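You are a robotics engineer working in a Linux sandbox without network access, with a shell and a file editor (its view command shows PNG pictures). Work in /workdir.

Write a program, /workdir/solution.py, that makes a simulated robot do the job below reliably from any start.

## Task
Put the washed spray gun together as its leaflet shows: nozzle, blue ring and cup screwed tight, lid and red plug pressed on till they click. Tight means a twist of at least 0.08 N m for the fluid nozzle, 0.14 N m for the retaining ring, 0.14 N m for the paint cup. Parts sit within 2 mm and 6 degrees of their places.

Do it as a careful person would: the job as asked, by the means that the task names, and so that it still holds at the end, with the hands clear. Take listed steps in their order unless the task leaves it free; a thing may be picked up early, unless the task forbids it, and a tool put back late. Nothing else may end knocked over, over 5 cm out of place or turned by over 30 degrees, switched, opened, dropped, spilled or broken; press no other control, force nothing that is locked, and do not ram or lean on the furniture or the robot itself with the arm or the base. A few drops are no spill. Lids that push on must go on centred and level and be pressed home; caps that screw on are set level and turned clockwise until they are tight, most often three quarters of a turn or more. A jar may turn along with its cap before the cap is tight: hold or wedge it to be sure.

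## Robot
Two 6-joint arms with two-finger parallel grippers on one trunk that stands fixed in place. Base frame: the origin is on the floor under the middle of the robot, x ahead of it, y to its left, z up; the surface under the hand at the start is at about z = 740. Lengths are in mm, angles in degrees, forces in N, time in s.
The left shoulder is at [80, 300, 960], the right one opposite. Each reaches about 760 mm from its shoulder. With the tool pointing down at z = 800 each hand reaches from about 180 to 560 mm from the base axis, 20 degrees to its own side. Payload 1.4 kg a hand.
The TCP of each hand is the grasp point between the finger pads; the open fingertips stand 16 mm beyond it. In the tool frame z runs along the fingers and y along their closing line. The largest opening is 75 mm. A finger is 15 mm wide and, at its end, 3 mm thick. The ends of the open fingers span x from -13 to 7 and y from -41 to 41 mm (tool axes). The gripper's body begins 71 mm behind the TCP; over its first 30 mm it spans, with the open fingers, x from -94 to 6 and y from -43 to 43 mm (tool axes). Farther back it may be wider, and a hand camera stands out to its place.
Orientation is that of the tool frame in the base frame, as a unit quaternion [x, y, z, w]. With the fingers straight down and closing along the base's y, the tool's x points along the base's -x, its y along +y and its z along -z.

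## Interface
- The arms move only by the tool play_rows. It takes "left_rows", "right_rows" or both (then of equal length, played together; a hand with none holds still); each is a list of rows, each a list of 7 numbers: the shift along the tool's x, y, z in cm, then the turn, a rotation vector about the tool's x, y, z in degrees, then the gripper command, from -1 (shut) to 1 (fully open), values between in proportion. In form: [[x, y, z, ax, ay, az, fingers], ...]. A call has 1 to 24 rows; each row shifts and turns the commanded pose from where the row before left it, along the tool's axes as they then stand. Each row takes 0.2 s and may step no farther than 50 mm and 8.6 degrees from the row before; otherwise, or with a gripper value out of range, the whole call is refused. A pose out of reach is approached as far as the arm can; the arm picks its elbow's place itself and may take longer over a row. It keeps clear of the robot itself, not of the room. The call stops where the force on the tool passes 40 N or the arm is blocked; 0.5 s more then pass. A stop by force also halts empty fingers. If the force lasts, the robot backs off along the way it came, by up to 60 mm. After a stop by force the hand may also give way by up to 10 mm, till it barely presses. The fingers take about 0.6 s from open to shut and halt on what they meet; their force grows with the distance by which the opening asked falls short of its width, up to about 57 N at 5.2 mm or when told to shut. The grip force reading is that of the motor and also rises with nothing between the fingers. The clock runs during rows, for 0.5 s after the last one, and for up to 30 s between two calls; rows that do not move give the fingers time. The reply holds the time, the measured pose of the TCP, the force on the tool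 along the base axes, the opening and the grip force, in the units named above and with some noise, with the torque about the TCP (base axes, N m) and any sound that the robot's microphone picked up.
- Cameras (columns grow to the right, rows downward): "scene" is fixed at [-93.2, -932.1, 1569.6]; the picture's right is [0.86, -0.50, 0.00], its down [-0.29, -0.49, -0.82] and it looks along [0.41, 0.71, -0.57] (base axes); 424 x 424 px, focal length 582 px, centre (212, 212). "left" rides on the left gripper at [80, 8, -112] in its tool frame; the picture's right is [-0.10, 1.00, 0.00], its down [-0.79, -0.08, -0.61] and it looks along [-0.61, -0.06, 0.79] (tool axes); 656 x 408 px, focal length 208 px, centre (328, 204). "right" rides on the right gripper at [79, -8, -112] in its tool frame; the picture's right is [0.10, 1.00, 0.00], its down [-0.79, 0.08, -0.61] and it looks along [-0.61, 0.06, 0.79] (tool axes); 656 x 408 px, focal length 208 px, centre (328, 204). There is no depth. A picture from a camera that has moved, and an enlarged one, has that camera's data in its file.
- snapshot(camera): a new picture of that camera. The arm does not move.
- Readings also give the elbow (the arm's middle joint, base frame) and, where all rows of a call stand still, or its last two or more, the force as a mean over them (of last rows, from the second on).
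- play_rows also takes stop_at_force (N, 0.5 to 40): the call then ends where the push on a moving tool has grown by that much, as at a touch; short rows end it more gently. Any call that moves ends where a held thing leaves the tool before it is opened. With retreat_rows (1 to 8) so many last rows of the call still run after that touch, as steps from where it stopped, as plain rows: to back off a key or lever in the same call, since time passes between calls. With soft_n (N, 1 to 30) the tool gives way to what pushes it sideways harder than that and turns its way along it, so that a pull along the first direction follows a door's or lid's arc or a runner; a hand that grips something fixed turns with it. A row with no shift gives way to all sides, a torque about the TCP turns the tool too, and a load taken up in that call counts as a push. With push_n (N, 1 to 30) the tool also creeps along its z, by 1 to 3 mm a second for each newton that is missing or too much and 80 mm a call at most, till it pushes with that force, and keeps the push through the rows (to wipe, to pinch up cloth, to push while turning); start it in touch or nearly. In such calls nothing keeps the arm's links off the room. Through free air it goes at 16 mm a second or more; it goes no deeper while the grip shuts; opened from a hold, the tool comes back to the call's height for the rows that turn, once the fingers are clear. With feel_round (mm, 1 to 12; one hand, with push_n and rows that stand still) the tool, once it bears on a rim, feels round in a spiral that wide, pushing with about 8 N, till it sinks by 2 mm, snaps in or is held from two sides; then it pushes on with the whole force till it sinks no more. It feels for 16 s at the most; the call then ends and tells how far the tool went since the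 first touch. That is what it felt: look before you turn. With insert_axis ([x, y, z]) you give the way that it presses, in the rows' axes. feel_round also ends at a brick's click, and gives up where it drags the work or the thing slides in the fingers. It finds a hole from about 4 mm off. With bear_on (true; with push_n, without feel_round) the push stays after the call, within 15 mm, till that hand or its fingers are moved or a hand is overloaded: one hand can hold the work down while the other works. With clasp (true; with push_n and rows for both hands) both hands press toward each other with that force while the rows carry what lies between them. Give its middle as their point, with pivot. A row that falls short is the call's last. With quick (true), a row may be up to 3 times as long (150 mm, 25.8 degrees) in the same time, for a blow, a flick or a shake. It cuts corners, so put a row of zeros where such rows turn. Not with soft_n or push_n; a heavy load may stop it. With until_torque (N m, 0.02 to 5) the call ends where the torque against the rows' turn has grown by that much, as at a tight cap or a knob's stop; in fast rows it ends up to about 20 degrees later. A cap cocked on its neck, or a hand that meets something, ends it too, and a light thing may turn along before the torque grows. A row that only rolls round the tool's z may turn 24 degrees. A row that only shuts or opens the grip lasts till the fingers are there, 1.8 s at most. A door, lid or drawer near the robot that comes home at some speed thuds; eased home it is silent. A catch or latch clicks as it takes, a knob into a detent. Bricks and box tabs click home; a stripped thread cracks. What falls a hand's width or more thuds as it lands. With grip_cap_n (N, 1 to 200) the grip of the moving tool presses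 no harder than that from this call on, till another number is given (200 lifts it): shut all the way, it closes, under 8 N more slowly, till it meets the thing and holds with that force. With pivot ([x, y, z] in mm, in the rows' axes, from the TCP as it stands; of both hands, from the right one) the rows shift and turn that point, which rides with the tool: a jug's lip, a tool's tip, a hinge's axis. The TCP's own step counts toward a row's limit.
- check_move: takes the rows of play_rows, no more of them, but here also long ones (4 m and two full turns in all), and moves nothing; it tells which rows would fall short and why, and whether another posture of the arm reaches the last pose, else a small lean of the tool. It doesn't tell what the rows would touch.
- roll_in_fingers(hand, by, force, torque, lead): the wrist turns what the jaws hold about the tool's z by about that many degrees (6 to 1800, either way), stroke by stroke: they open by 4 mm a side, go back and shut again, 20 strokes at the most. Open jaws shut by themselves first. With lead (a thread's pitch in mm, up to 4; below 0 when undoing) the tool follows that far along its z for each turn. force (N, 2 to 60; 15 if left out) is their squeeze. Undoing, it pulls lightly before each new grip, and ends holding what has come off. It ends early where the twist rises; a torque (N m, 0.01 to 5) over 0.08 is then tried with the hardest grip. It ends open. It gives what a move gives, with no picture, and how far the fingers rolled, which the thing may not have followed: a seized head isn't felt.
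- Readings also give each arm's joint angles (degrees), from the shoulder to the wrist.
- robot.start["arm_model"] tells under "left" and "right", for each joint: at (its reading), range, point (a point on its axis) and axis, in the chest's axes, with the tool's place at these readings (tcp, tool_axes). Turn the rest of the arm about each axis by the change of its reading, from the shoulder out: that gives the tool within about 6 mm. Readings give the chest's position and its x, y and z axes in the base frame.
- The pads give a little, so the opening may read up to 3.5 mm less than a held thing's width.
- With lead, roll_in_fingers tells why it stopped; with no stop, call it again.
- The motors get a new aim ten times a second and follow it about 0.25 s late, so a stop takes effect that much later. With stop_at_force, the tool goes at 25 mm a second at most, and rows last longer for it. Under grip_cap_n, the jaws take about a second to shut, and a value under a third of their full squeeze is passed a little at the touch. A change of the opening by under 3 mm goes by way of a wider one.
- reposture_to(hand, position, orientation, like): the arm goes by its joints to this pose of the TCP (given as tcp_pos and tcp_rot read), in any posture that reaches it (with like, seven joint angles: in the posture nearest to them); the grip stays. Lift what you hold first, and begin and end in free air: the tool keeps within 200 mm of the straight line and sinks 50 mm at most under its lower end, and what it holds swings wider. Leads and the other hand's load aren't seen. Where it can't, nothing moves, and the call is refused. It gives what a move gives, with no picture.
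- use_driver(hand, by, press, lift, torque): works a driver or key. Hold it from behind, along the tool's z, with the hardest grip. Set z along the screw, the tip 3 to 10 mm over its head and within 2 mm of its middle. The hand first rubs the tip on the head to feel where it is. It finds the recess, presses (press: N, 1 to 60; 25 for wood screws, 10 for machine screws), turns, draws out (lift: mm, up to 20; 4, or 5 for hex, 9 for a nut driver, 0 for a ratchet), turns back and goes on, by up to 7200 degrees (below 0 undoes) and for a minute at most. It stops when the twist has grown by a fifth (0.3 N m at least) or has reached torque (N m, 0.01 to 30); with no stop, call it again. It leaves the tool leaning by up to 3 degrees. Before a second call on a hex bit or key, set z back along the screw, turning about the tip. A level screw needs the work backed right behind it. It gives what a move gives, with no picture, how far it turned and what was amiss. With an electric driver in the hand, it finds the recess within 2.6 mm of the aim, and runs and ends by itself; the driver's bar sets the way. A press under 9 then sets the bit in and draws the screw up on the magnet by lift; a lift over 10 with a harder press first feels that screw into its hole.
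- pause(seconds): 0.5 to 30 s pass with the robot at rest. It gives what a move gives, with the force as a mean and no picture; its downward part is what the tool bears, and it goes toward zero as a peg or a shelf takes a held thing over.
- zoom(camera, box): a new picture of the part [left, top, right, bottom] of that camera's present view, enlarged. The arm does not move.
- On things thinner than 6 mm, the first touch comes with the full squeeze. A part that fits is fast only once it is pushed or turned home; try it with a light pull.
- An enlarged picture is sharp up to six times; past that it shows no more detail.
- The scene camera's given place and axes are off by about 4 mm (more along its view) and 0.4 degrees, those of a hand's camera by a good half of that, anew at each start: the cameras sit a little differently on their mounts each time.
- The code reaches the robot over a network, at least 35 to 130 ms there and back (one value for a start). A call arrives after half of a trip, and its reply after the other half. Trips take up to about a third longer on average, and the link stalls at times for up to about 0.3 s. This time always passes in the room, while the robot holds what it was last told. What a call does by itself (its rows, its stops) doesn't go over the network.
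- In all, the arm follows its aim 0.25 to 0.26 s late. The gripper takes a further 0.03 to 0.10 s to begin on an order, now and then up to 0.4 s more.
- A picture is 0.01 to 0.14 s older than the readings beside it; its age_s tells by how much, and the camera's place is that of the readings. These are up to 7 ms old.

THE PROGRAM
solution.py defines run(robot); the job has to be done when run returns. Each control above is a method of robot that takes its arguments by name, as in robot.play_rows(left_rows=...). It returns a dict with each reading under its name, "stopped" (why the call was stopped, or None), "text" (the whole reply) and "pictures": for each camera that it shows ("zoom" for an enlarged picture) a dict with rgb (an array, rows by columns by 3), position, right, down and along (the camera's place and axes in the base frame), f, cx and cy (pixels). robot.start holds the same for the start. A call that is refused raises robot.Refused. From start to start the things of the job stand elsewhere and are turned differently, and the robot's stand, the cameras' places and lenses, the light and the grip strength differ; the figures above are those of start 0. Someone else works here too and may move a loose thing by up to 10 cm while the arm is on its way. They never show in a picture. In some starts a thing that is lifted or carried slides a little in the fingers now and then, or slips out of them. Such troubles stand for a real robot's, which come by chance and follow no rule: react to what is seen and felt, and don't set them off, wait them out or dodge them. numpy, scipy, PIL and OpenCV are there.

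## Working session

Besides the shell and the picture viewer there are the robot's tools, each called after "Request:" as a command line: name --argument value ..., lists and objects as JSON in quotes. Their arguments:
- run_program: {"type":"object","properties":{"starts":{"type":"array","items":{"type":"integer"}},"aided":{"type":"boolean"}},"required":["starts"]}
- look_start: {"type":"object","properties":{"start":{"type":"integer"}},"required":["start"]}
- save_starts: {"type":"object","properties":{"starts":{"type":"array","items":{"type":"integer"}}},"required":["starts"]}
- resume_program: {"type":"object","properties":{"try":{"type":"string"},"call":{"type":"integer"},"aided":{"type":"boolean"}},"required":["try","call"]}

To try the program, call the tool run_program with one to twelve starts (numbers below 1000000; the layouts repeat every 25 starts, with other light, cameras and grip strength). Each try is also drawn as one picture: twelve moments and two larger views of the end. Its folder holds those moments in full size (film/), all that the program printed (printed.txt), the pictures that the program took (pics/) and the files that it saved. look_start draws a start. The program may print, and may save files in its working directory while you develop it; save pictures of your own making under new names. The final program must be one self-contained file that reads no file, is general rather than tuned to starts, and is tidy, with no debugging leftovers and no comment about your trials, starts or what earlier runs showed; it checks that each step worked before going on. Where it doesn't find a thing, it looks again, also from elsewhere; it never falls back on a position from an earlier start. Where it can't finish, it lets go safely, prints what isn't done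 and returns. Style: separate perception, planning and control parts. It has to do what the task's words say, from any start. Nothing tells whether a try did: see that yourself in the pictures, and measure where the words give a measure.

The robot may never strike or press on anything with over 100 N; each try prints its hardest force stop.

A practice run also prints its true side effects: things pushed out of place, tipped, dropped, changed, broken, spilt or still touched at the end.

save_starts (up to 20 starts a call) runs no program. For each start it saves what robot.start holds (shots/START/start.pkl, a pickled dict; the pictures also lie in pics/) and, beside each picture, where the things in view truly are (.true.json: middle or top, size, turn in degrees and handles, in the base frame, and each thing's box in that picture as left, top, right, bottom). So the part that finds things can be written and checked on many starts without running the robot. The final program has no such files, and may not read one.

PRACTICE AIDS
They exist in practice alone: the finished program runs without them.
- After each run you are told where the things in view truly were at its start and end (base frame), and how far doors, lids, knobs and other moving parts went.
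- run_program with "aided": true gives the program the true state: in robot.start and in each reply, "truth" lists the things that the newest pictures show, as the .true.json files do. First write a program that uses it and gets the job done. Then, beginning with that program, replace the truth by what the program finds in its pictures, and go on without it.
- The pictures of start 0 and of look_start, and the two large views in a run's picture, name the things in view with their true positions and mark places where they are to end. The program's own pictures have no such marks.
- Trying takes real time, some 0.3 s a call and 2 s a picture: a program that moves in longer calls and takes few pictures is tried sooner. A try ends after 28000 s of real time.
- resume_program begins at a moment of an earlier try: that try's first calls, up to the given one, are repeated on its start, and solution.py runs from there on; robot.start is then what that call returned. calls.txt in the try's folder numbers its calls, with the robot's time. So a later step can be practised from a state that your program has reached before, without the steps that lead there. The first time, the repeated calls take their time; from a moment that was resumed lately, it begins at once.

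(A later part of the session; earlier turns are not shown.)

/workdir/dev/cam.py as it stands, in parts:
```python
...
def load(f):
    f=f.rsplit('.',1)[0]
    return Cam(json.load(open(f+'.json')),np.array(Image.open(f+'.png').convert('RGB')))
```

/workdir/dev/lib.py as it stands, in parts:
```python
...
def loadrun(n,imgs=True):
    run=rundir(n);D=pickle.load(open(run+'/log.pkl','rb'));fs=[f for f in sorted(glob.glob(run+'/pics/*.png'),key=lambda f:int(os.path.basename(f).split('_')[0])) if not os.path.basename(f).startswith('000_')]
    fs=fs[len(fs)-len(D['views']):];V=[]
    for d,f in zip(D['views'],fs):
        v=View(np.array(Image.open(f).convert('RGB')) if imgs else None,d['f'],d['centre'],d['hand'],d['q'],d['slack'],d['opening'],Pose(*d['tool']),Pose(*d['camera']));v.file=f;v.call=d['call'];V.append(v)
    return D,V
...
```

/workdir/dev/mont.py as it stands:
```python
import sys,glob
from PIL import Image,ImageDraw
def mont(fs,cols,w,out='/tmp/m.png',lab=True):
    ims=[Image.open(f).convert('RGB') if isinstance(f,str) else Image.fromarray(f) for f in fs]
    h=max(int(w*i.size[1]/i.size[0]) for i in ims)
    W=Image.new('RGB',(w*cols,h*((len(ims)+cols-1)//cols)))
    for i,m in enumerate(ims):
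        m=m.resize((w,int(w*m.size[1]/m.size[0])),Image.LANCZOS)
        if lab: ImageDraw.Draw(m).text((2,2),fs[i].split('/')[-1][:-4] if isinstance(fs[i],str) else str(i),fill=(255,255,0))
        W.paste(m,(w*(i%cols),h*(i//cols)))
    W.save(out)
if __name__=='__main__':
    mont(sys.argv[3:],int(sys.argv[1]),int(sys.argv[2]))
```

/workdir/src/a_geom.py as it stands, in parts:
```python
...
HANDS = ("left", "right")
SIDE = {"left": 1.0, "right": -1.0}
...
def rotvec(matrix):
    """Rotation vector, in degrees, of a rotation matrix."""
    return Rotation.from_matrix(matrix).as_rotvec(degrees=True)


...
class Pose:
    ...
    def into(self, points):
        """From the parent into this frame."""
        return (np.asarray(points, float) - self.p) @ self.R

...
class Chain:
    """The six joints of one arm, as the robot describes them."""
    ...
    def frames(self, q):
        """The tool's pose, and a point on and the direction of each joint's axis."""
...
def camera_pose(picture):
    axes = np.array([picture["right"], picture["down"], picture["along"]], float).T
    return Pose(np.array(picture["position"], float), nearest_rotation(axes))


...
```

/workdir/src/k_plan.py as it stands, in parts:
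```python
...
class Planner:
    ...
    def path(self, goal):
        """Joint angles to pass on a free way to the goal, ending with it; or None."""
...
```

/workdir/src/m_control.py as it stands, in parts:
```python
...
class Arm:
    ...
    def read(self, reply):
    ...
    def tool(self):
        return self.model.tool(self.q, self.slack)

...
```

Request:
run_program --starts '[3]'

```text
start 3: the program ran to its end; ended at 131 s after 104 calls; force stops 0; side effects: none; picture: runs/032_start3/film.png
truly, at the start (base frame, mm): head gasket middle [455.0, 142.0, 758.0], turned -90.0 degrees; air baffle middle [424.0, 82.0, 744.0], turned -81.0 degrees; air cap middle [565.0, 119.0, 757.0], turned -128.0 degrees; stick filter middle [535.0, -235.0, 765.0], turned -90.0 degrees; paint strainer middle [409.0, -179.0, 750.0], turned -114.0 degrees; fluid nozzle middle [506.0, 139.0, 751.0], turned -119.0 degrees; retaining ring middle [714.0, 126.0, 752.0], turned -115.0 degrees; paint cup middle [535.0, -290.0, 790.0], turned -90.0 degrees; cup lid middle [333.0, -321.0, 751.0], turned -63.0 degrees; vent plug middle [620.0, -225.0, 755.0], turned -90.0 degrees; holly diamond middle [500.0, 300.0, 746.0], turned -7.0 degrees; walnut diamond middle [495.0, 370.0, 746.0], turned 5.0 degrees; walnut diamond middle [610.0, 300.0, 746.0], turned 3.0 degrees; holly diamond middle [605.0, 370.0, 746.0], turned -4.0 degrees; padauk square middle [705.0, 295.0, 746.0], turned -95.0 degrees; candle stand top middle [590.0, 545.0, 753.0], turned -90.0 degrees
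truly, at the end (base frame, mm): head gasket middle [455.0, 142.0, 758.0], turned -90.0 degrees; air baffle middle [424.0, 82.0, 744.0], turned -81.0 degrees; air cap middle [565.0, 119.0, 757.0], turned -128.0 degrees; paint strainer middle [409.0, -179.0, 750.0], turned -114.0 degrees; retaining ring middle [714.0, 126.0, 752.0], turned -115.0 degrees; paint cup middle [535.0, -290.0, 790.0], turned -90.0 degrees; cup lid middle [333.0, -321.0, 751.0], turned -63.0 degrees; vent plug middle [620.0, -225.0, 755.0], turned -90.0 degrees; padauk square middle [705.0, 295.0, 746.0], turned -95.0 degrees; padauk square middle [705.0, 373.0, 746.0], turned -88.0 degrees; spray gun leaflet middle [863.0, -181.0, 873.0], turned -93.0 degrees; candle stand top middle [590.0, 545.0, 753.0], turned -90.0 degrees
 0.04 0.08] px [ 4.56 22.76] [0.9 0.2 0.9] [ 5.7 -0.7  3.3]
left - [0, -11, 22, -11, 0, 0] 4 at [ 9. 30. 55. 50. 88. -0.] read moved [ 0.   -0.36  0.03] px [  1.33 -17.69] [ 0.7 -0.6 -1.4] [-0.2 -0.4 -1.8]
left + [0, 11, -22, 11, 0, 0] 4 at [ 9. 51. 33. 46. 88.  0.] read moved [-0.07  0.39 -0.23] px [ 8.39 28.04] [ 8.3 -1.5  2.3] [ 8.  -0.7  3.1]
left - [0, -11, 22, -11, 0, 0] 4 at [ 9. 40. 55. 35. 88.  0.] read moved [-0.05 -0.18  0.03] px [-11.67 -37.14] [-5.9  1.3 -3.6] [-3.4  1.4 -1.9]
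left + [0, 11, -22, 11, 0, 0] 4 at [ 9. 51. 33. 61. 88. -0.] read moved [-0.03  0.28 -0.04] px [-1.06 22.5 ] [ 7.5 -0.9  2.8] [ 8.2 -0.9  3.2]
left - [0, -11, 22, -11, 0, 0] 4 at [ 9. 40. 55. 50. 88. -0.] read moved [ 0.03 -0.39  0.04] px [  1.97 -21.57] [ 0.1  0.5 -2.1] [ 0.4  0.2 -2.2]
left + [0, 0, 0, 11, 0, 0] 4 at [ 9. 40. 55. 61. 88. -0.] read moved [-0.02  0.   -0.01] px [-0.01 -0.  ] [-6.2  1.4 -2.2] [-2.   0.5 -0.3]
left - [0, 0, 0, -11, 0, 0] 4 at [ 9. 40. 55. 50. 88. -0.] read moved [ 0.02 -0.04 -0.07] px [-0.16 -0.05] [-4.4  0.5 -1.5] [-2.5  1.4 -0.9]
right + [0, 11, -22, 11, 0, 0] 4 at [-9. 41. 33. 46. 88.  0.] read moved [ 0.   -0.05  0.02] px [0.24 0.18] [-7.9  0.4 -4.8] [-5.5  0.6 -3.1]
right - [0, -11, 22, -11, 0, 0] 4 at [-9. 30. 55. 35. 88.  0.] read moved [-0.02  0.03 -0.  ] px [-0.02 -0.07] [ 7.4 -2.   3.8] [ 4.9 -0.2  2.1]
right + [0, 11, -22, 11, 0, 0] 4 at [-9. 41. 33. 61. 88. -0.] read moved [ 0.05 -0.11  0.05] px [0.01 0.07] [-6.8  0.2 -4.5] [-5.7  1.2 -3.3]
right - [0, -11, 22, -11, 0, 0] 4 at [-9. 30. 55. 50. 88. -0.] read moved [-0.03  0.01  0.01] px [ 0.1  -0.01] [ 2.5 -1.5  1.7] [ 3.4 -0.5  1.5]
right + [0, 11, -22, 11, 0, 0] 4 at [-9. 51. 33. 46. 88. -0.] read moved [-0.03  0.05 -0.04] px [ 0.05 -0.  ] [-8.3  1.9 -3.1] [-6.2  1.1 -1.9]
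right - [0, -11, 22, -11, 0, 0] 4 at [-9. 40. 55. 35. 88. -0.] read moved [-0.02  0.04 -0.  ] px [-0.04 -0.13] [ 9.1 -1.2  2.8] [ 6.5 -0.9  1.7]
right + [0, 11, -22, 11, 0, 0] 4 at [-9. 51. 33. 61. 88.  0.] read moved [-0.02  0.   -0.  ] px [-0.12  0.06] [-7.6  1.2 -2.3] [-6.7  0.8 -2.5]
right - [0, -11, 22, -11, 0, 0] 4 at [-9. 40. 55. 50. 88.  0.] read moved [-0.03  0.03  0.  ] px [-0.08 -0.01] [ 7.  -0.9  1.6] [ 5.7 -0.9  1.8]
right + [0, 0, 0, 11, 0, 0] 4 at [-9. 40. 55. 61. 88.  0.] read moved [-0.01  0.02 -0.02] px [-0.04 -0.03] [-7.2  0.4 -2.7] [-4.1  0.9 -2.1]
right - [0, 0, 0, -11, 0, 0] 4 at [-9. 40. 55. 50. 88.  0.] read moved [ 0.02 -0.04  0.  ] px [-0.   -0.01] [-6.2  1.3 -2.6] [-3.8  0.6 -0.8]
```

```bash
cd /workdir && cat runs/032_start3/printed.txt; python3 - <<'E'
import sys,glob,json;sys.path.insert(0,'dev')
from mont import mont
import numpy as np
from PIL import Image
fs=sorted(glob.glob('runs/032_start3/pics/*scene*.png'),key=lambda f:int(f.split('/')[-1].split('_')[0]))[-8:]
I=[np.array(Image.open(f).convert('L')) for f in fs]
mont([np.dstack([I[k],I[k+1],I[k+1]]) for k in (0,4)],2,700)
E
```

```text
left + [0, 11, -22, 11, 0, 0] 4 at [ 9. 41. 33. 46. 88.  0.] read moved [ 0.09 -0.03  0.18] px [11.32 28.65] [7.2 0.1 3.2] [ 7.1 -0.8  3.7]
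left - [0, -11, 22, -11, 0, 0] 4 at [ 9. 30. 55. 35. 88.  0.] read moved [-0.29 -0.17 -0.03] px [ -9.5  -29.33] [-1.5  0.6 -3.4] [3.9 0.7 2. ]
left + [0, 11, -22, 11, 0, 0] 4 at [ 9. 41. 33. 61. 88. -0.] read moved [0.11 0.04 0.08] px [ 4.56 22.76] [0.9 0.2 0.9] [ 5.7 -0.7  3.3]
left - [0, -11, 22, -11, 0, 0] 4 at [ 9. 30. 55. 50. 88. -0.] read moved [ 0.   -0.36  0.03] px [  1.33 -17.69] [ 0.7 -0.6 -1.4] [-0.2 -0.4 -1.8]
left + [0, 11, -22, 11, 0, 0] 4 at [ 9. 51. 33. 46. 88.  0.] read moved [-0.07  0.39 -0.23] px [ 8.39 28.04] [ 8.3 -1.5  2.3] [ 8.  -0.7  3.1]
left - [0, -11, 22, -11, 0, 0] 4 at [ 9. 40. 55. 35. 88.  0.] read moved [-0.05 -0.18  0.03] px [-11.67 -37.14] [-5.9  1.3 -3.6] [-3.4  1.4 -1.9]
left + [0, 11, -22, 11, 0, 0] 4 at [ 9. 51. 33. 61. 88. -0.] read moved [-0.03  0.28 -0.04] px [-1.06 22.5 ] [ 7.5 -0.9  2.8] [ 8.2 -0.9  3.2]
left - [0, -11, 22, -11, 0, 0] 4 at [ 9. 40. 55. 50. 88. -0.] read moved [ 0.03 -0.39  0.04] px [  1.97 -21.57] [ 0.1  0.5 -2.1] [ 0.4  0.2 -2.2]
left + [0, 0, 0, 11, 0, 0] 4 at [ 9. 40. 55. 61. 88. -0.] read moved [-0.02  0.   -0.01] px [-0.01 -0.  ] [-6.2  1.4 -2.2] [-2.   0.5 -0.3]
left - [0, 0, 0, -11, 0, 0] 4 at [ 9. 40. 55. 50. 88. -0.] read moved [ 0.02 -0.04 -0.07] px [-0.16 -0.05] [-4.4  0.5 -1.5] [-2.5  1.4 -0.9]
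right + [0, 11, -22, 11, 0, 0] 4 at [-9. 41. 33. 46. 88.  0.] read moved [ 0.   -0.05  0.02] px [0.24 0.18] [-7.9  0.4 -4.8] [-5.5  0.6 -3.1]
right - [0, -11, 22, -11, 0, 0] 4 at [-9. 30. 55. 35. 88.  0.] read moved [-0.02  0.03 -0.  ] px [-0.02 -0.07] [ 7.4 -2.   3.8] [ 4.9 -0.2  2.1]
right + [0, 11, -22, 11, 0, 0] 4 at [-9. 41. 33. 61. 88. -0.] read moved [ 0.05 -0.11  0.05] px [0.01 0.07] [-6.8  0.2 -4.5] [-5.7  1.2 -3.3]
right - [0, -11, 22, -11, 0, 0] 4 at [-9. 30. 55. 50. 88. -0.] read moved [-0.03  0.01  0.01] px [ 0.1  -0.01] [ 2.5 -1.5  1.7] [ 3.4 -0.5  1.5]
right + [0, 11, -22, 11, 0, 0] 4 at [-9. 51. 33. 46. 88. -0.] read moved [-0.03  0.05 -0.04] px [ 0.05 -0.  ] [-8.3  1.9 -3.1] [-6.2  1.1 -1.9]
right - [0, -11, 22, -11, 0, 0] 4 at [-9. 40. 55. 35. 88. -0.] read moved [-0.02  0.04 -0.  ] px [-0.04 -0.13] [ 9.1 -1.2  2.8] [ 6.5 -0.9  1.7]
right + [0, 11, -22, 11, 0, 0] 4 at [-9. 51. 33. 61. 88.  0.] read moved [-0.02  0.   -0.  ] px [-0.12  0.06] [-7.6  1.2 -2.3] [-6.7  0.8 -2.5]
right - [0, -11, 22, -11, 0, 0] 4 at [-9. 40. 55. 50. 88.  0.] read moved [-0.03  0.03  0.  ] px [-0.08 -0.01] [ 7.  -0.9  1.6] [ 5.7 -0.9  1.8]
right + [0, 0, 0, 11, 0, 0] 4 at [-9. 40. 55. 61. 88.  0.] read moved [-0.01  0.02 -0.02] px [-0.04 -0.03] [-7.2  0.4 -2.7] [-4.1  0.9 -2.1]
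right - [0, 0, 0, -11, 0, 0] 4 at [-9. 40. 55. 50. 88.  0.] read moved [ 0.02 -0.04  0.  ] px [-0.   -0.01] [-6.2  1.3 -2.6] [-3.8  0.6 -0.8]
```

View /tmp/m.png

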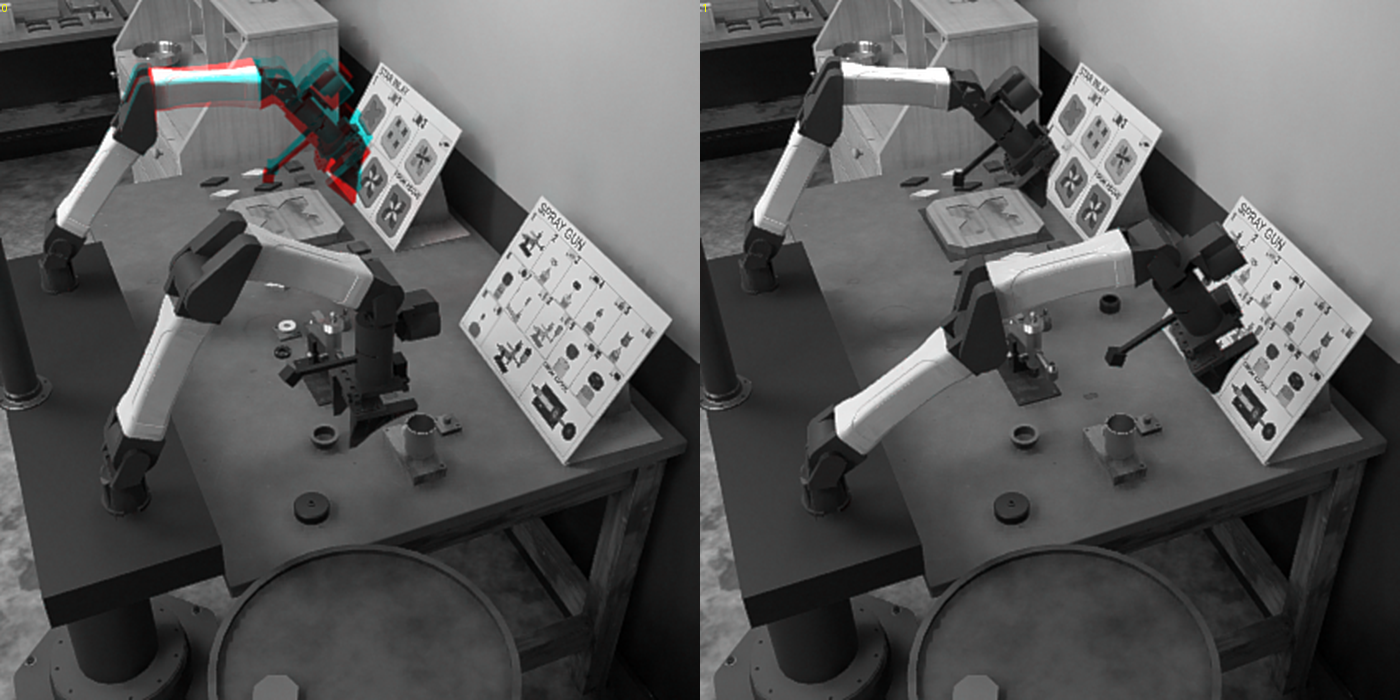

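```bash
cd /workdir && python3 - <<'E'
exec(open('dev/lib.py').read())
fs=sorted(glob.glob('runs/032_start3/pics/*scene*.png'),key=lambda f:int(f.split('/')[-1].split('_')[0]))[-8:]
st=pickle.load(open('shots/3/start.pkl','rb'))
out=[]
for k,h,q in ((1,'left',[9,51,33,61,88,0]),(3,'left',[9,40,55,50,88,0]),(5,'right',[-9,51,33,61,88,0]),(7,'right',[-9,40,55,50,88,0])):
    c=json.load(open(fs[k][:-3]+'json'));cam=camera_pose(c);im=cv2.resize(np.array(Image.open(fs[k]).convert('RGB')),None,fx=3,fy=3,interpolation=cv2.INTER_CUBIC)
    ch=Chain(st,h);tool,P,A=ch.frames(np.array(q,float))
    X=np.vstack([P[1:5],tool.p,tool.out([80,8*SIDE[h],-112])]);L=cam.into(X);px=(c['f']*L[:,:2]/L[:,2:]+[c['cx'],c['cy']])*3
    for p in px: cv2.circle(im,tuple(p.astype(int).tolist()),5,(255,0,255),-1)
    cv2.polylines(im,[px[:5].astype(np.int32)],False,(255,0,255),1)
    out.append(im[50:550,50:750] if h=='left' else im[250:850,150:990])
    print(P.round(0))
mont(out,2,700)
E
```

```text
[[  60.  300.  919.]
 [  80.  297.  960.]
 [ 282.  265. 1126.]
 [ 517.  228. 1211.]
 [ 591.  216. 1173.]
 [ 579.  217. 1122.]]
[[  60.  300.  919.]
 [  80.  297.  960.]
 [ 247.  270. 1162.]
 [ 494.  231. 1201.]
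 [ 568.  220. 1163.]
 [ 555.  220. 1111.]]
[[  60. -300.  919.]
 [  80. -303.  960.]
 [ 282. -335. 1126.]
 [ 517. -372. 1211.]
 [ 591. -384. 1174.]
 [ 579. -381. 1122.]]
[[  60. -300.  919.]
 [  80. -303.  960.]
 [ 247. -330. 1162.]
 [ 493. -369. 1201.]
 [ 567. -380. 1163.]
 [ 556. -377. 1111.]]
```

View /tmp/m.png

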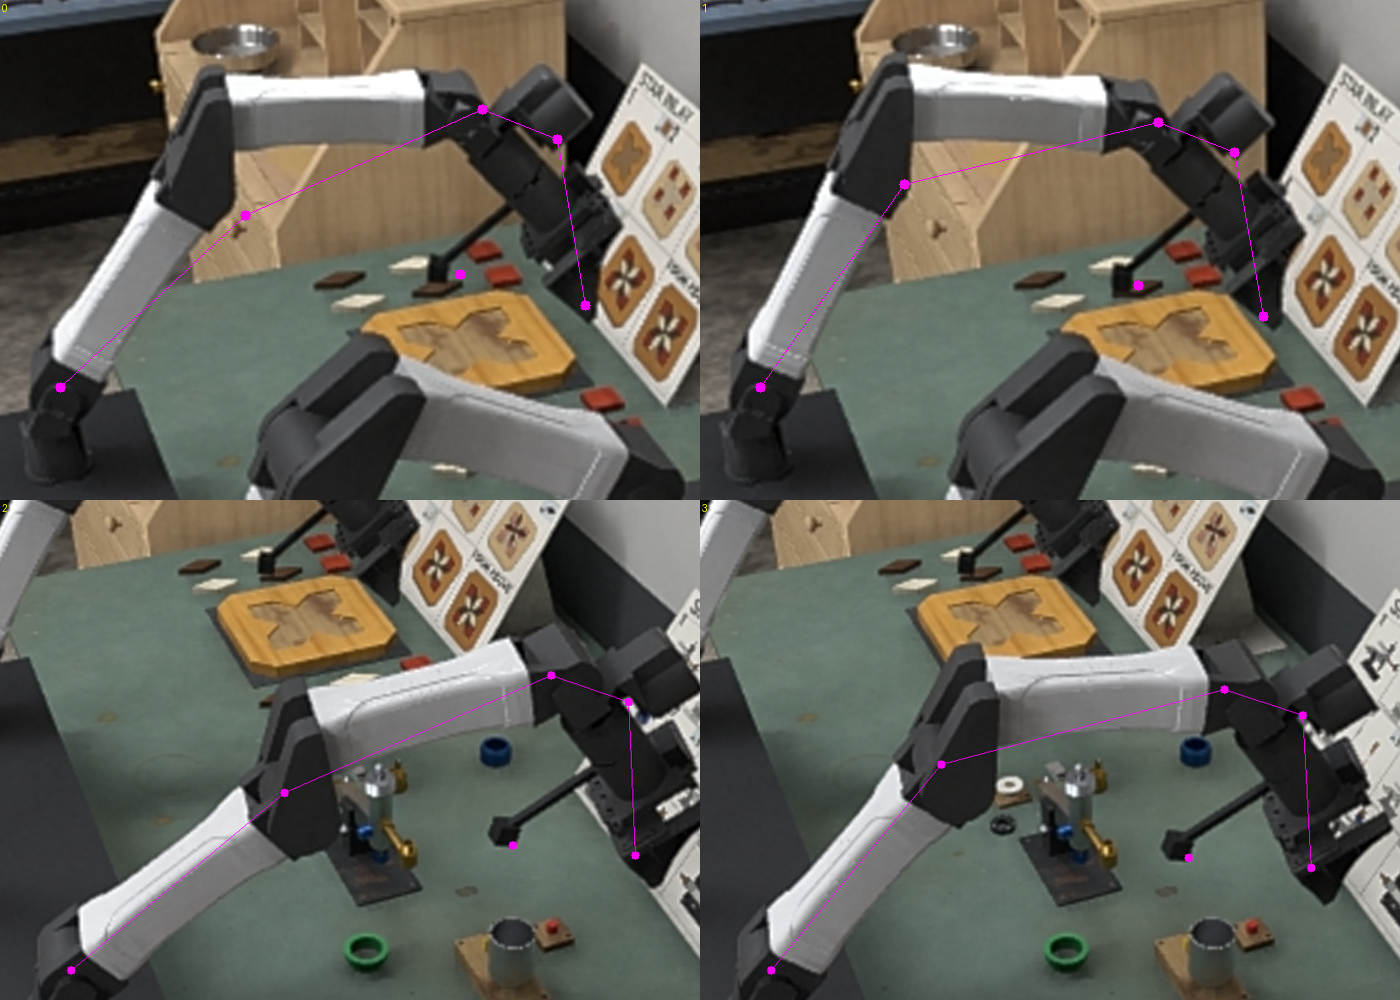

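```bash
cd /workdir && cat src/b_calib.py; cat dev/prep.py dev/prep2.py; cat dev/sfm.py | head -100; ls cache
```

```text
# =====================================================================================
# Perception: calibration of the arms from their own pictures
# =====================================================================================

def level_features(view):
    """Features of a picture, found after redrawing it as a level camera facing the bench would see it."""
    f, size = 400.0, (1300, 820)
    facing = turn([0, 35, 0]) @ np.array([[0, 0, 1], [-1, 0, 0], [0, -1, 0.0]])
    u, v = np.meshgrid(np.arange(size[0]) - size[0] / 2, np.arange(size[1]) - size[1] / 2)
    pixels, depth = view.project(view.camera.p + np.dstack([u, v, np.full_like(u, f)]) @ facing.T)
    pixels[depth < 1] = -99
    pixels = np.clip(pixels, -99, 9999).astype(np.float32)
    grey = cv2.remap(cv2.cvtColor(view.rgb, cv2.COLOR_RGB2GRAY), pixels, None, cv2.INTER_CUBIC)
    free = cv2.remap((~hand_mask(view, 6)).astype(np.uint8), pixels, None, cv2.INTER_NEAREST)
    sift = cv2.SIFT_create(nfeatures=2000, contrastThreshold=0.015)
    found = {k.pt: k for k in sift.detect(grey, cv2.erode(free, np.ones((11, 11), np.uint8))) if 2.2 < k.size < 20}
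    for k in found.values():
        k.angle = 0
    keys, descriptors = sift.compute(grey, list(found.values()))
    if len(keys) < 20:
        return None
    level = np.array([k.pt for k in keys]) - 0.25 - np.array(size) / 2
    rays = unit(np.c_[level, np.full(len(level), f)] @ facing.T)
    return level, view.project(view.camera.p + rays)[0], descriptors


def match_tracks(views):
    """Sightings (view, point, u, v) of points that three or more views show."""
    features = [level_features(view) for view in views]
    parent = {}

    def root(key):
        while parent.setdefault(key, key) != key:
            parent[key] = key = parent[parent[key]]
        return key

    for i, a in enumerate(features):
        for j, b in enumerate(features[:i]):
            if a is None or b is None:
                continue
            gap = (a[2] ** 2).sum(1)[:, None] + (b[2] ** 2).sum(1) - 2 * a[2] @ b[2].T
            best, second = np.partition(gap, 1, axis=1)[:, :2].T
            other = gap.argmin(1)
            mine = np.flatnonzero((best < 0.6 * second) & (best < 230 ** 2) & (gap.argmin(0)[other] == np.arange(len(gap))))
            for _ in range(3):      # one flat surface after another
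                if len(mine) < 10:
                    break
                _, fits = cv2.findHomography(a[0][mine], b[0][other[mine]], cv2.RANSAC, 2.5)
                if fits is None or fits.sum() < 9:
                    break
                for k in mine[fits[:, 0] > 0]:
                    first, last = root((i, k)), root((j, other[k]))
                    parent[first] = last
                mine = mine[fits[:, 0] == 0]
    groups = {}
    for key in list(parent):
        groups.setdefault(root(key), []).append(key)
    tracks = [t for t in groups.values() if len(t) >= 3 and len({i for i, _ in t}) == len(t)]
    return np.array([(i, n, *features[i][1][k]) for n, track in enumerate(tracks) for i, k in track]).reshape(-1, 4)


def meeting_points(origins, rays, index, count):
    """For each index, the point nearest to its rays; drawn gently to half a metre along them."""
    across = np.eye(3) * (1 + 1e-3) - rays[:, :, None] * rays[:, None, :]
    lhs, rhs = np.zeros((count, 3, 3)), np.zeros((count, 3))
    np.add.at(lhs, index, across)
    np.add.at(rhs, index, (across @ (origins + 500 * rays)[..., None])[..., 0])
    return np.linalg.solve(lhs, rhs[..., None])[..., 0]


def calibrate(models, views, sightings):
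    """Fits the arm models to the sightings by bundle adjustment and puts the views in their true places.

    Returns the points and each sighting's miss in pixels.
    """
    seen_in, index, pixels = sightings[:, 0].astype(int), sightings[:, 1].astype(int), sightings[:, 2:]
    count, size = index.max() + 1, len(ArmModel.PRIOR)
    origins = np.array([v.camera.p for v in views])[seen_in]
    points = meeting_points(origins, np.array([views[i].rays(px) for i, px in zip(seen_in, pixels)]), index, count)
    prior = np.r_[ArmModel.PRIOR, ArmModel.PRIOR, np.zeros(6 * len(views))]
    spread = np.r_[ArmModel.SPREAD, ArmModel.SPREAD, np.tile([0.07, 0.03, 0.03, 0.04, 0.07, 0.07], len(views))]
    state = prior.copy()
    f = np.array([v.f for v in views])[seen_in]
    centre = np.array([v.centre for v in views])[seen_in]
    rounds = 22
    for step in range(rounds + 1):
        link = np.zeros((6 * len(views), len(state)))       # camera motion per unknown
        for n, hand in enumerate(HANDS):
            models[hand].params = state[n * size:(n + 1) * size].copy()
        for i, view in enumerate(views):
            model, first, own = models[view.hand], HANDS.index(view.hand) * size, 2 * size + 6 * i
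            angles = model.true_angles(view.q, view.slack) + state[own:own + 6]
            view.tool = model.chain.pose(angles)
            view.camera = view.tool @ model.mount()
            jac = model.chain.jacobian(angles, view.camera.p)
            rows = link[6 * i:6 * i + 6]
            rows[:, own:own + 6] = jac
            rows[:, first:first + 10] = jac @ model.error_basis(view.q, view.slack)
            rows[:3, first + 10:first + 13] = rows[3:, first + 13:first + 16] = view.tool.R
        axes = np.array([v.camera.R for v in views])[seen_in]
        offset = points[index] - np.array([v.camera.p for v in views])[seen_in]
        local = np.einsum("nij,ni->nj", axes, offset)
        depth = np.maximum(local[:, 2:], 20)
        miss = f[:, None] * local[:, :2] / depth + centre - pixels
        if step == rounds:
            return points, np.linalg.norm(miss, axis=1)
        weight = 1 / (1 + (miss ** 2).sum(1) / max(0.4, 25 * 0.7 ** step) ** 2) / max(0.35, 5 * 0.7 ** step) ** 2
        by_point = np.concatenate([np.tile(np.eye(2), (len(f), 1, 1)), -(local[:, :2] / depth)[..., None]], 2)
        by_point = (f[:, None] / depth)[..., None] * by_point @ axes.transpose(0, 2, 1)
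        by_camera = np.concatenate([-by_point, by_point @ skew(offset) * RAD], 2)
        wp, wc = (j.transpose(0, 2, 1) * weight[:, None, None] for j in (by_point, by_camera))
        h_point, g_point = np.tile(np.eye(3) * 2e-5, (count, 1, 1)), np.zeros((count, 3))
        h_camera, g_camera = np.zeros((len(views), 6, len(views), 6)), np.zeros((len(views), 6))
        mixed = np.zeros((len(views), 6, count, 3))
        np.add.at(h_point, index, wp @ by_point)
        np.add.at(g_point, index, (wp @ miss[..., None])[..., 0])
        np.add.at(h_camera, (seen_in, slice(None), seen_in), wc @ by_camera)
        np.add.at(g_camera, seen_in, (wc @ miss[..., None])[..., 0])
        mixed[seen_in, :, index] = wc @ by_point
        mixed = mixed.reshape(-1, count, 3)
        inverse = np.linalg.inv(h_point)
        through = np.einsum("cpi,pij->cpj", mixed, inverse).reshape(len(mixed), -1)
        reduced = h_camera.reshape(len(mixed), -1) - through @ mixed.reshape(len(mixed), -1).T
        pull = spread ** -2.0
        pull[2 * size:] /= 1 + (state[2 * size:] / (2.5 * spread[2 * size:])) ** 2      # a lone odd view counts little
        gradient = link.T @ (g_camera.ravel() - through @ g_point.ravel()) + (state - prior) * pull
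        change = -np.linalg.solve(link.T @ reduced @ link + np.diag(pull), gradient)
        state += change
        points = points - (inverse @ (g_point + np.einsum("cpi,c->pi", mixed, link @ change))[..., None])[..., 0]


def firm_points(views, sightings, points, misses):
    """The points whose places the sightings fix to a few millimetres."""
    index = sightings[:, 1].astype(int)
    offsets = points[index] - np.array([view.camera.p for view in views])[sightings[:, 0].astype(int)]
    rays, weights = unit(offsets), (misses < 1) * (views[0].f / 0.3) ** 2 / (offsets ** 2).sum(1)
    information = np.zeros((len(points), 3, 3))
    np.add.at(information, index, (np.eye(3) - rays[:, :, None] * rays[:, None]) * weights[:, None, None])
    return points[(np.linalg.eigvalsh(information)[:, 0] > 3.0 ** -2) & (np.bincount(index, misses > 1) < 0.2 * np.bincount(index))]
import sys;sys.path.insert(0,'/workdir/dev')
from lib import *
for s in map(int,sys.argv[1:]):
    D,V=loadrun(f'24_{s}');st=pickle.load(open(rundir(f'24_{s}')+'/mark_surveyed.pkl','rb'))['start']
    M={h:ArmModel(st,h) for h in HANDS};t=time.time()
    S=match_tracks(V);t1=time.time();X,r=calibrate(M,V,S)
    print(s,len(S),len(X),np.percentile(r,[50,90]),round(t1-t),round(time.time()-t1),np.bincount(S[:,0].astype(int),minlength=24),flush=True)
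    pickle.dump(dict(S=S,X=X,r=r,params={h:m.params for h,m in M.items()},views=[(v.tool.p,v.tool.R,v.camera.p,v.camera.R) for v in V]),open(f'/workdir/cache/cal{s}.pkl','wb'))
import sys;sys.path.insert(0,'/workdir/dev')
from lib import *
for s in map(int,sys.argv[1:]):
    V,C=survey(s,False);t=time.time()
    P={h:Palette([v for v in V if v.hand==h],740) for h in HANDS}
    pl=fit_table(V,P,740.);st,z=levelling(pl,np.array([450,0.]))
    print(s,np.degrees(pl[1:]),round(z,1),*[np.r_[p.zero,p.table[:2]] for p in P.values()],round(time.time()-t),flush=True)
    pickle.dump(dict(stand=(st.p,st.R),table=z,P={h:vars(p) for h,p in P.items()}),open(f'/workdir/cache/tab{s}.pkl','wb'))
import sys;sys.path.insert(0,'dev')
from base import *; from cam import *; from kin import *
from scipy.sparse import lil_matrix,coo_matrix
import scipy.sparse.linalg as spl
def views(run):
    L=pickle.load(open(run+'/log.pkl','rb')); fs=sorted(glob.glob(run+'/pics/*.png'))[3:]; V=[];last=None;i=0
    for n,k,o in L:
        if 'left_tcp_pos' in o: last=o
        for c in o['pictures']:
            v=load(fs[i]);v.name=fs[i];v.h=k.get('camera',c);v.o=last;v.zoom=n=='zoom';i+=1;V.append(v)
    return V
LO=np.array([668.8,-273.1,742.]);LU=np.array([722.3,145.9,742])-LO;LU/=np.linalg.norm(LU);LV=np.array([153.5,-18.7,260.]);LV-=LU*(LU@LV);LV/=np.linalg.norm(LV)
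PL=[(np.array([200,-480,740.]),np.array([1,0,0.]),np.array([0,1,0.]),(650,1300),1.2),(LO-LU*60-LV*60,LU,LV,(1000,420),1.2)]
sift=cv2.SIFT_create(contrastThreshold=0.015)
def handmask(V,h):
    S=np.array([cv2.GaussianBlur(v.rgb.mean(2).astype(np.float32),(0,0),1) for v in V if v.h==h and not v.zoom])
    m=(np.percentile(S,90,axis=0)<np.percentile(S,90)*.45)&(S.std(0)<15)
    return cv2.dilate(m.astype(np.uint8),np.ones((9,9)))==0
def feats(v,mask):
    g=cv2.cvtColor(v.rgb,cv2.COLOR_RGB2GRAY);out=[]
    for O,U,W,(a,b),s in PL:
        ii,jj=np.meshgrid(np.arange(a*s)/s,np.arange(b*s)/s)
        X=O+ii[...,None]*U+jj[...,None]*W; uv,z=v.proj(X); uv[z<30]=-99; uv=uv.astype(np.float32)
        im=cv2.remap(g,uv[...,0],uv[...,1],cv2.INTER_CUBIC); m=cv2.remap(mask.astype(np.uint8),uv[...,0],uv[...,1],cv2.INTER_NEAREST)
        m=cv2.erode(m,np.ones((9,9)))
        kp=sift.detect(im,m); 
        for k in kp:k.angle=0
        kp=list({(round(k.pt[0],1),round(k.pt[1],1)):k for k in kp}.values())
        kp,de=sift.compute(im,kp)
        if len(kp)<3: out.append(None);continue
        P=np.array([k.pt for k in kp])/s-.25/s; X=O+P[:,:1]*U+P[:,1:]*W; uv,z=v.proj(X); sz=np.array([k.size for k in kp])/s*v.f/z
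        ok=(sz>1.2)&(sz<14)
        out.append((P[ok],uv[ok],de[ok]) if ok.sum()>3 else None)
    return out
def tracks(V):
    bf=cv2.BFMatcher();par={}
    def find(a):
        while par.setdefault(a,a)!=a: par[a]=par[par[a]];a=par[a]
        return a
    for i,a in enumerate(V):
        for j,b in enumerate(V[:i]):
            for k in range(len(PL)):
                if a.F[k] is None or b.F[k] is None: continue
                A,B=a.F[k],b.F[k]
                m=np.array([(x.queryIdx,x.trainIdx) for x,y in bf.knnMatch(A[2],B[2],k=2) if x.distance<.75*y.distance and x.distance<220],int).reshape(-1,2)
                m=m[np.linalg.norm(A[0][m[:,0]]-B[0][m[:,1]],axis=1)<110]
                if len(m)<10: continue
                H,inl=cv2.findHomography(A[0][m[:,0]],B[0][m[:,1]],cv2.RANSAC,2.5)
                if H is None or inl.sum()<10: continue
                for x,y in m[inl[:,0]>0]: par[find((i,k,x))]=find((j,k,y))
    T={}
    for a in list(par): T.setdefault(find(a),[]).append(a)
    obs=[];X=[];kind=[]
    for t in T.values():
        if len(t)<3 or len({a[0] for a in t})<len(t): continue
        k=t[0][1];O,U,W=PL[k][:3];P=np.mean([V[i].F[k][0][x] for i,_,x in t],0)
        for i,_,x in t: obs.append((i,len(X),*V[i].F[k][1][x]))
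        X.append(O+P[0]*U+P[1]*W);kind.append(k)
    return np.array(obs),np.array(X),np.array(kind)
def skew(Y):
    S=np.zeros(Y.shape[:-1]+(3,3));S[...,0,1]=-Y[...,2];S[...,0,2]=Y[...,1];S[...,1,0]=Y[...,2];S[...,1,2]=-Y[...,0];S[...,2,0]=-Y[...,1];S[...,2,1]=Y[...,0];return S
def ba(V,obs,X,its=25):
    n=len(V);P=np.array([v.p for v in V]);M=np.array([v.M for v in V]);P0=P.copy();M0=M.copy();X=X.copy();X0=X.copy()
    F=np.array([[v.f,v.cx-.5,v.cy-.5] for v in V]);ci=obs[:,0].astype(int);pi=obs[:,1].astype(int)
    for it in range(its):
        D=X[pi]-P[ci];Y=np.einsum('nij,ni->nj',M[ci],D);f=F[ci,0]
        r=f[:,None]*Y[:,:2]/Y[:,2:]+F[ci,1:]-obs[:,2:]
        Jy=np.zeros((len(r),2,3));Jy[:,0,0]=Jy[:,1,1]=f/Y[:,2];Jy[:,:,2]=-f[:,None]*Y[:,:2]/Y[:,2:]**2
        Jx=Jy@M[ci].transpose(0,2,1);Jw=Jx@skew(D)
        sc=max(.5,20*.6**it);w=1/np.sqrt(1+(r**2).sum(1)/sc**2)/.3
        Jf=np.concatenate([-Jx,Jw,Jx],2)*w[:,None,None]
        cols=np.concatenate([ci[:,None]*6+np.arange(6),6*n+pi[:,None]*3+np.arange(3)],1)
        Jm=coo_matrix((Jf.ravel(),(np.repeat(np.arange(2*len(r)),9),np.repeat(cols,2,0).ravel())),shape=(2*len(r),6*n+3*len(X))).tocsr()
        pw=np.r_[np.tile([1/10]*3+[1/.08]*3,n),np.full(3*len(X),1/300)]**2
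        pr=np.r_[np.c_[P-P0,Rot.from_matrix(M@M0.transpose(0,2,1)).as_rotvec()].ravel(),(X-X0).ravel()]
        from scipy.sparse import diags
        H=Jm.T@Jm+diags(pw);d=-spl.spsolve((H+diags(H.diagonal()*(1e-3 if it<4 else 1e-9))).tocsc(),Jm.T@(r*w[:,None]).ravel()+pw*pr)
        dc=d[:6*n].reshape(n,6);P+=dc[:,:3];M=Rot.from_rotvec(dc[:,3:]).as_matrix()@M;X+=d[6*n:].reshape(-1,3)
    return P,M,X,np.linalg.norm(r,axis=1)
if __name__=='__main__':
    run=sys.argv[1];V=views(run)
    ms={h:handmask(V,h) for h in ('left','right')}
    for v in V: v.F=feats(v,ms[v.h] if v.h in ms and not v.zoom else np.ones(v.rgb.shape[:2],bool))
    obs,X,kind=tracks(V);print(len(obs),len(X),np.bincount(kind))
    P,M,X,r=ba(V,obs,X);print('res',np.percentile(r,[50,80,95]))
    pickle.dump((P,M,X,r,obs,kind),open(run+'/ba.pkl','wb'))
    for k in (0,1):
        Y=X[kind==k];s=np.ones(len(Y),bool)
        for t in (20,8,4,2,1.5,1,1):
            c=Y[s].mean(0);nn=np.linalg.svd(Y[s]-c,full_matrices=False)[2][2];s=np.abs((Y-c)@nn)<t
        print(k,c,nn*57.3,s.sum())
    for i,v in list(enumerate(V))[::3]:
        s=obs[:,0]==i;print(v.name[-13:-4],s.sum(),np.round(np.median(r[s]),2) if s.any() else 0,P[i]-v.p,Rot.from_matrix(M[i]@v.M.T).as_rotvec(degrees=True))
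align.pkl
cal0.pkl
cal1.pkl
cal10.pkl
cal11.pkl
cal2.pkl
cal3.pkl
cal4.pkl
cal5.pkl
cal6.pkl
cal7.pkl
cal8.pkl
cal9.pkl
obs0.pkl
obs1.pkl
obs10.pkl
obs11.pkl
obs2.pkl
obs3.pkl
obs4.pkl
obs5.pkl
obs6.pkl
obs7.pkl
obs8.pkl
obs9.pkl
tab0.pkl
tab1.pkl
tab10.pkl
tab11.pkl
tab2.pkl
tab3.pkl
tab4.pkl
tab5.pkl
tab6.pkl
tab7.pkl
tab8.pkl
tab9.pkl
```

```bash
cd /workdir && python3 - <<'E'
exec(open('dev/lib.py').read())
for s in range(12):
    C=pickle.load(open(f'cache/cal{s}.pkl','rb'));T=pickle.load(open(f'cache/tab{s}.pkl','rb'))
    print(s,np.percentile(C['r'],[50,90]),'table %.1f'%T['table'],'stand',rotvec(T['stand'][1]))
    for h in HANDS: print('   ',h[0],C['params'][h])
D,V=loadrun('24_3',False);print(np.array([v.q for v in V[:12]]).round(0))
E
```

```text
0 [0.17 0.5 ] table 735.1 stand [ 0.33 -0.72  0.  ]
    l [-2.3   0.73 -0.64  6.35  1.62 -1.37  0.03  0.09  0.5   0.18  1.45 -0.74  2.89 -0.5  -0.04  0.02]
    r [ 3.02  0.51 -0.95 -0.04  0.74 -0.75  0.02  0.04  0.25  0.08  0.87  0.61 -1.98 -0.04 -0.21 -0.02]
1 [0.16 0.48] table 733.9 stand [ 0.13 -0.95  0.  ]
    l [-0.12  0.5  -0.44  1.59 -1.19 -1.1   0.03  0.06  0.36  0.15  2.69  0.43  0.31  0.   -0.09 -0.  ]
    r [ 0.61  0.23 -0.31  1.52  2.1  -3.37  0.03  0.06  0.33  0.13 -0.02 -0.08  0.7  -0.09 -0.13 -0.01]
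2 [0.17 0.54] table 736.6 stand [ 0.03 -0.58  0.  ]
    l [ 1.09  0.11 -0.67 -0.13  1.35 -0.09  0.04  0.04  0.31  0.13  1.09 -0.04  0.42 -0.07 -0.09  0.  ]
    r [-0.13 -0.16 -0.08  0.87  1.02 -0.61  0.03  0.05  0.3   0.11 -0.19  1.64  1.02  0.08  0.09 -0.04]
3 [0.17 0.61] table 731.9 stand [-0.12 -1.12  0.  ]
    l [ 1.9  -0.03  0.06 -5.91 -1.36 -1.12  0.04  0.03  0.25  0.14  0.42 -1.84  0.64 -0.11  0.18  0.05]
    r [-2.55  0.86 -0.45  1.28  0.39  4.34  0.03  0.05  0.29  0.05 -2.34  0.88  0.84 -0.19  0.06  0.  ]
4 [0.17 0.58] table 734.5 stand [-0.  -0.8  0. ]
    l [-0.35  0.4  -0.27  1.18  0.79 -0.28  0.03  0.06  0.28  0.09  3.62 -0.67 -0.8   0.12 -0.13  0.02]
    r [ 0.93 -0.13 -0.11 -0.35  0.65 -1.28  0.03  0.04  0.3   0.13  5.32 -0.17 -1.22  0.18 -0.12 -0.01]
5 [0.16 0.52] table 735.2 stand [-0.03 -0.6   0.  ]
    l [ 1.52  0.21 -0.5  -2.2  -1.48 -1.06  0.03  0.02  0.23  0.1   1.24 -3.46  1.39  0.26  0.16  0.08]
    r [-1.   -0.08 -0.2   2.02  1.65 -4.44  0.04  0.06  0.42  0.18 -3.03 -1.13  2.74 -0.04  0.14  0.01]
6 [0.18 0.61] table 733.7 stand [-0.16 -1.12  0.  ]
    l [ 0.63 -0.02  0.09 -1.49 -1.77  1.34  0.05  0.03  0.27  0.17 -0.84 -1.39  1.73  0.03  0.3   0.02]
    r [-2.06  0.38  0.16  1.99 -2.23  0.36  0.04  0.05  0.25  0.09  0.45  0.61  4.56 -0.09  0.08 -0.01]
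7 [0.17 0.57] table 733.4 stand [-0.06 -0.77  0.  ]
    l [-0.75  0.47 -0.43  0.38  1.9  -1.44  0.03  0.04  0.3   0.09  0.68 -1.75  0.12 -0.2  -0.07  0.05]
    r [ 1.77  0.13 -0.37 -3.33  0.53 -1.28  0.03  0.04  0.3   0.13 -3.46 -0.65  0.59  0.09 -0.14  0.01]
8 [0.18 0.66] table 737.5 stand [-0.07 -0.59  0.  ]
    l [ 0.03 -0.18 -0.37  0.46 -0.45 -2.15  0.04  0.04  0.28  0.15 -0.96 -0.56 -2.05 -0.06 -0.06  0.02]
    r [-0.26  0.22 -0.83  1.57 -1.02 -1.74  0.03  0.03  0.28  0.11  3.39 -0.94 -3.04  0.2  -0.06  0.01]
9 [0.16 0.53] table 735.2 stand [-0.14 -0.8   0.  ]
    l [ 0.53 -0.4   0.5  -1.34 -0.27  0.85  0.05  0.03  0.27  0.13  0.57 -0.66 -1.57  0.11 -0.02  0.01]
    r [-1.28 -0.01  0.05  0.69 -1.54  1.82  0.04  0.04  0.22  0.12  0.    1.26  0.63  0.14 -0.09 -0.02]
10 [0.19 0.66] table 737.2 stand [ 0.25 -0.6   0.  ]
    l [ 0.74  0.1  -0.35  0.71 -0.49 -1.34  0.04  0.04  0.26  0.1   2.94 -0.9  -0.82 -0.01 -0.11  0.03]
    r [-0.63 -0.07 -0.29  3.    0.59 -1.    0.04  0.02  0.37  0.15 -0.91 -0.75  1.82  0.14 -0.13  0.01]
11 [0.16 0.53] table 732.9 stand [-0.03 -0.83  0.  ]
    l [-0.74  0.14  0.19  0.33  2.32 -0.5   0.03  0.06  0.3   0.07 -1.84  0.09  2.29  0.17 -0.24 -0.  ]
    r [ 0.66 -0.35  0.21 -3.41 -2.    1.47  0.04  0.04  0.26  0.14 -0.68 -1.59  1.05 -0.14 -0.06  0.04]
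[[ -5. -32. 140.  26.  80. -10.]
 [ 35. -24. 129.  19.  98. -44.]
 [ 46. -32. 148.  20. 120.  79.]
 [ 28.  18.  88.  74.  90.  23.]
 [ 36.  24.  72.  65.  99.  25.]
 [ 36. -12. 110.  36.  84.  -7.]
 [ 17.  37.  55.  71.  93.  11.]
 [  9.   9. 103.  12.  98. -20.]
 [-16.  15.  88.  45.  62.   1.]
 [-32.   7. 101.  36.  37. -29.]
 [  5.   1. 109.  54.  76. -63.]
 [ 20. -35. 116.  63. 111.  57.]]
```

```bash
cd /workdir && python3 - <<'E'
import pickle
a=pickle.load(open('cache/align.pkl','rb'));print(type(a),list(a)[:3] if isinstance(a,dict) else len(a));print(a[3])
o=pickle.load(open('cache/obs3.pkl','rb'));print(type(o));print(str(o)[:1500])
E
grep -n "spot_part\|spot_place" runs/026_start3/log.txt | head -16 | cut -c1-200
```

```text
<class 'dict'> [0, 1, 2]
(array([ 5.13110792,  2.73447783, -8.10603119]), array([[ 0.99909088,  0.04263114,  0.        ],
       [-0.04263114,  0.99909088,  0.        ],
       [ 0.        ,  0.        ,  1.        ]]))
<class 'list'>
[(array([ 841.724568  , -205.71158686,  872.98572646]), array([[-0.1001601 ,  0.49693072, -0.86199061],
       [-0.99497133, -0.05002419,  0.08677342],
       [ 0.        ,  0.86634718,  0.49944225]]), array([228.20247911, 180.01238787,   4.90849027])), (array([876.85790813, 481.06081639, 869.62077543]), array([[-0.04557806,  0.49858875, -0.86563959],
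       [-0.99896078, -0.02274835,  0.03949522],
       [ 0.        ,  0.86654012,  0.49910743]]), array([185.81820655, 169.94157114,   5.28171472])), (array([ 513.49993896, -450.        ,  746.89396881]), array([[1., 0., 0.],
       [0., 1., 0.],
       [0., 0., 1.]]), array([285.49993896,  31.99999619,  15.        ])), (array([276.5       , 412.5       , 736.39396881]), array([[ 6.123234e-17, -1.000000e+00,  0.000000e+00],
       [ 1.000000e+00,  6.123234e-17,  0.000000e+00],
       [ 0.000000e+00,  0.000000e+00,  1.000000e+00]]), array([6.5, 9.5, 4.5])), (array([465.5       , 126.        , 740.89396881]), array([[ 6.123234e-17, -1.000000e+00,  0.000000e+00],
       [ 1.000000e+00,  6.123234e-17,  0.000000e+00],
       [ 0.000000e+00,  0.000000e+00,  1.000000e+00]]), array([26. , 24.5,  9. ])), (array([516.5       , 352.5       , 740.89396881]), array([[ 6.123234e-17, -1.000000e+00,  0.000000e+00],
       [ 1.000000e+00,  6.123234e-17,  0.000000e+00],
       [ 0.000000e+00,  0.000000e+00,  1.000000e+00]]), array([15.5, 33.5,  9. ])), (array([ 532.06506348, -292.81021118,  746.89396881]), array([[ 0.03843313, -0.99926117,  0.   
8:  56    spot_place: Fit(head[476.14 -75.04 913.85] y0.0 t0.0 s0.67 n339)
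9:  58    spot_place: Fit(inlet[ 472.9  -159.97  861.01] y0.0 t0.0 s0.64 n348)
12:  61    spot_part: gasket left guess [467.   127.1  748.28] -> [-1.3  -1.3  -0.14] y0 s0.77 n380 c0.86 TRUE 455 142 756 y-90 t0
13:  61    spot_part: gasket left guess [467.   127.1  732.28] -> [11.49 -8.13 -0.38] y-0 s0.43 n382 c0.78 TRUE 455 142 756 y-90 t0
15:  63    spot_part: nozzle left guess [515.99 121.6  732.28] -> [-0.03 -1.03  0.44] y28 s0.76 n372 c0.75 TRUE 506 139 740 y-119 t0
17:  65    spot_part: ring left guess [723.86  98.93 732.28] -> NONE (Fit(ring[704.21 103.18 731.94] y-0.0 t0.0 s0.38 n385) c0.75) TRUE 714 126 740 y-115 t0
19:  66    spot_part: ring left guess [723.86  98.93 732.28] -> [ 5.37 -2.51  2.89] y-0 s0.49 n416 c0.86 TRUE 714 126 740 y-115 t0
21:  68    spot_part: air cap left guess [573.02  97.79 732.28] -> NONE (Fit(air cap[575.67  95.27 733.06] y68.1 t0.0 s0.36 n401) c0.86) TRUE 565 119 740 y-128 t0
23:  70    spot_part: air cap left guess [573.02  97.79 732.28] -> [ 3.76 -0.14 -1.02] y50 s0.56 n400 c0.79 TRUE 565 119 740 y-128 t0
24:  71    spot_part: baffle left guess [434.7   68.97 732.28] -> [ 0.05 -1.46 -0.05] y0 s0.76 n387 c0.78 TRUE 424 82 740 y-81 t0
26:  74    spot_part: strainer right guess [ 407.75 -192.93  732.28] -> [-1.78  1.48  0.67] y0 s0.64 n472 c0.88 TRUE 409 -179 740 y-114 t0
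28:  76    spot_part: plug right guess [ 615.27 -247.52  738.28] -> [-0.75 -1.57 -0.26] y0 s0.68 n218 c0.92 TRUE 620 -225 746 y-90 t0
29:  76    spot_part: plug right guess [ 615.27 -247.52  732.28] -> [ 1.85 -3.45  2.39] y-0 s0.57 n234 c0.92 TRUE 620 -225 746 y-90 t0
30:  77    spot_part: filter right guess [ 529.62 -253.65  743.28] -> [-0.89 -1.55 -0.25] y-0 s0.80 n164 c0.87 TRUE 535 -235 751 y-90 t0
31:  77    spot_part: filter right guess [ 529.62 -253.65  732.28] -> [ 2.13 -8.57  0.94] y-0 s0.42 n201 c0.86 TRUE 535 -235 751 y-90 t0
32:  78    spot_part: cup right guess [ 542.68 -311.09  740.28] -> NONE (Fit(cup[ 522.93 -314.09  739.83] y-0.0 t0.0 s0.32 n495) c0.86) TRUE 535 -290 748 y-90 t0
```

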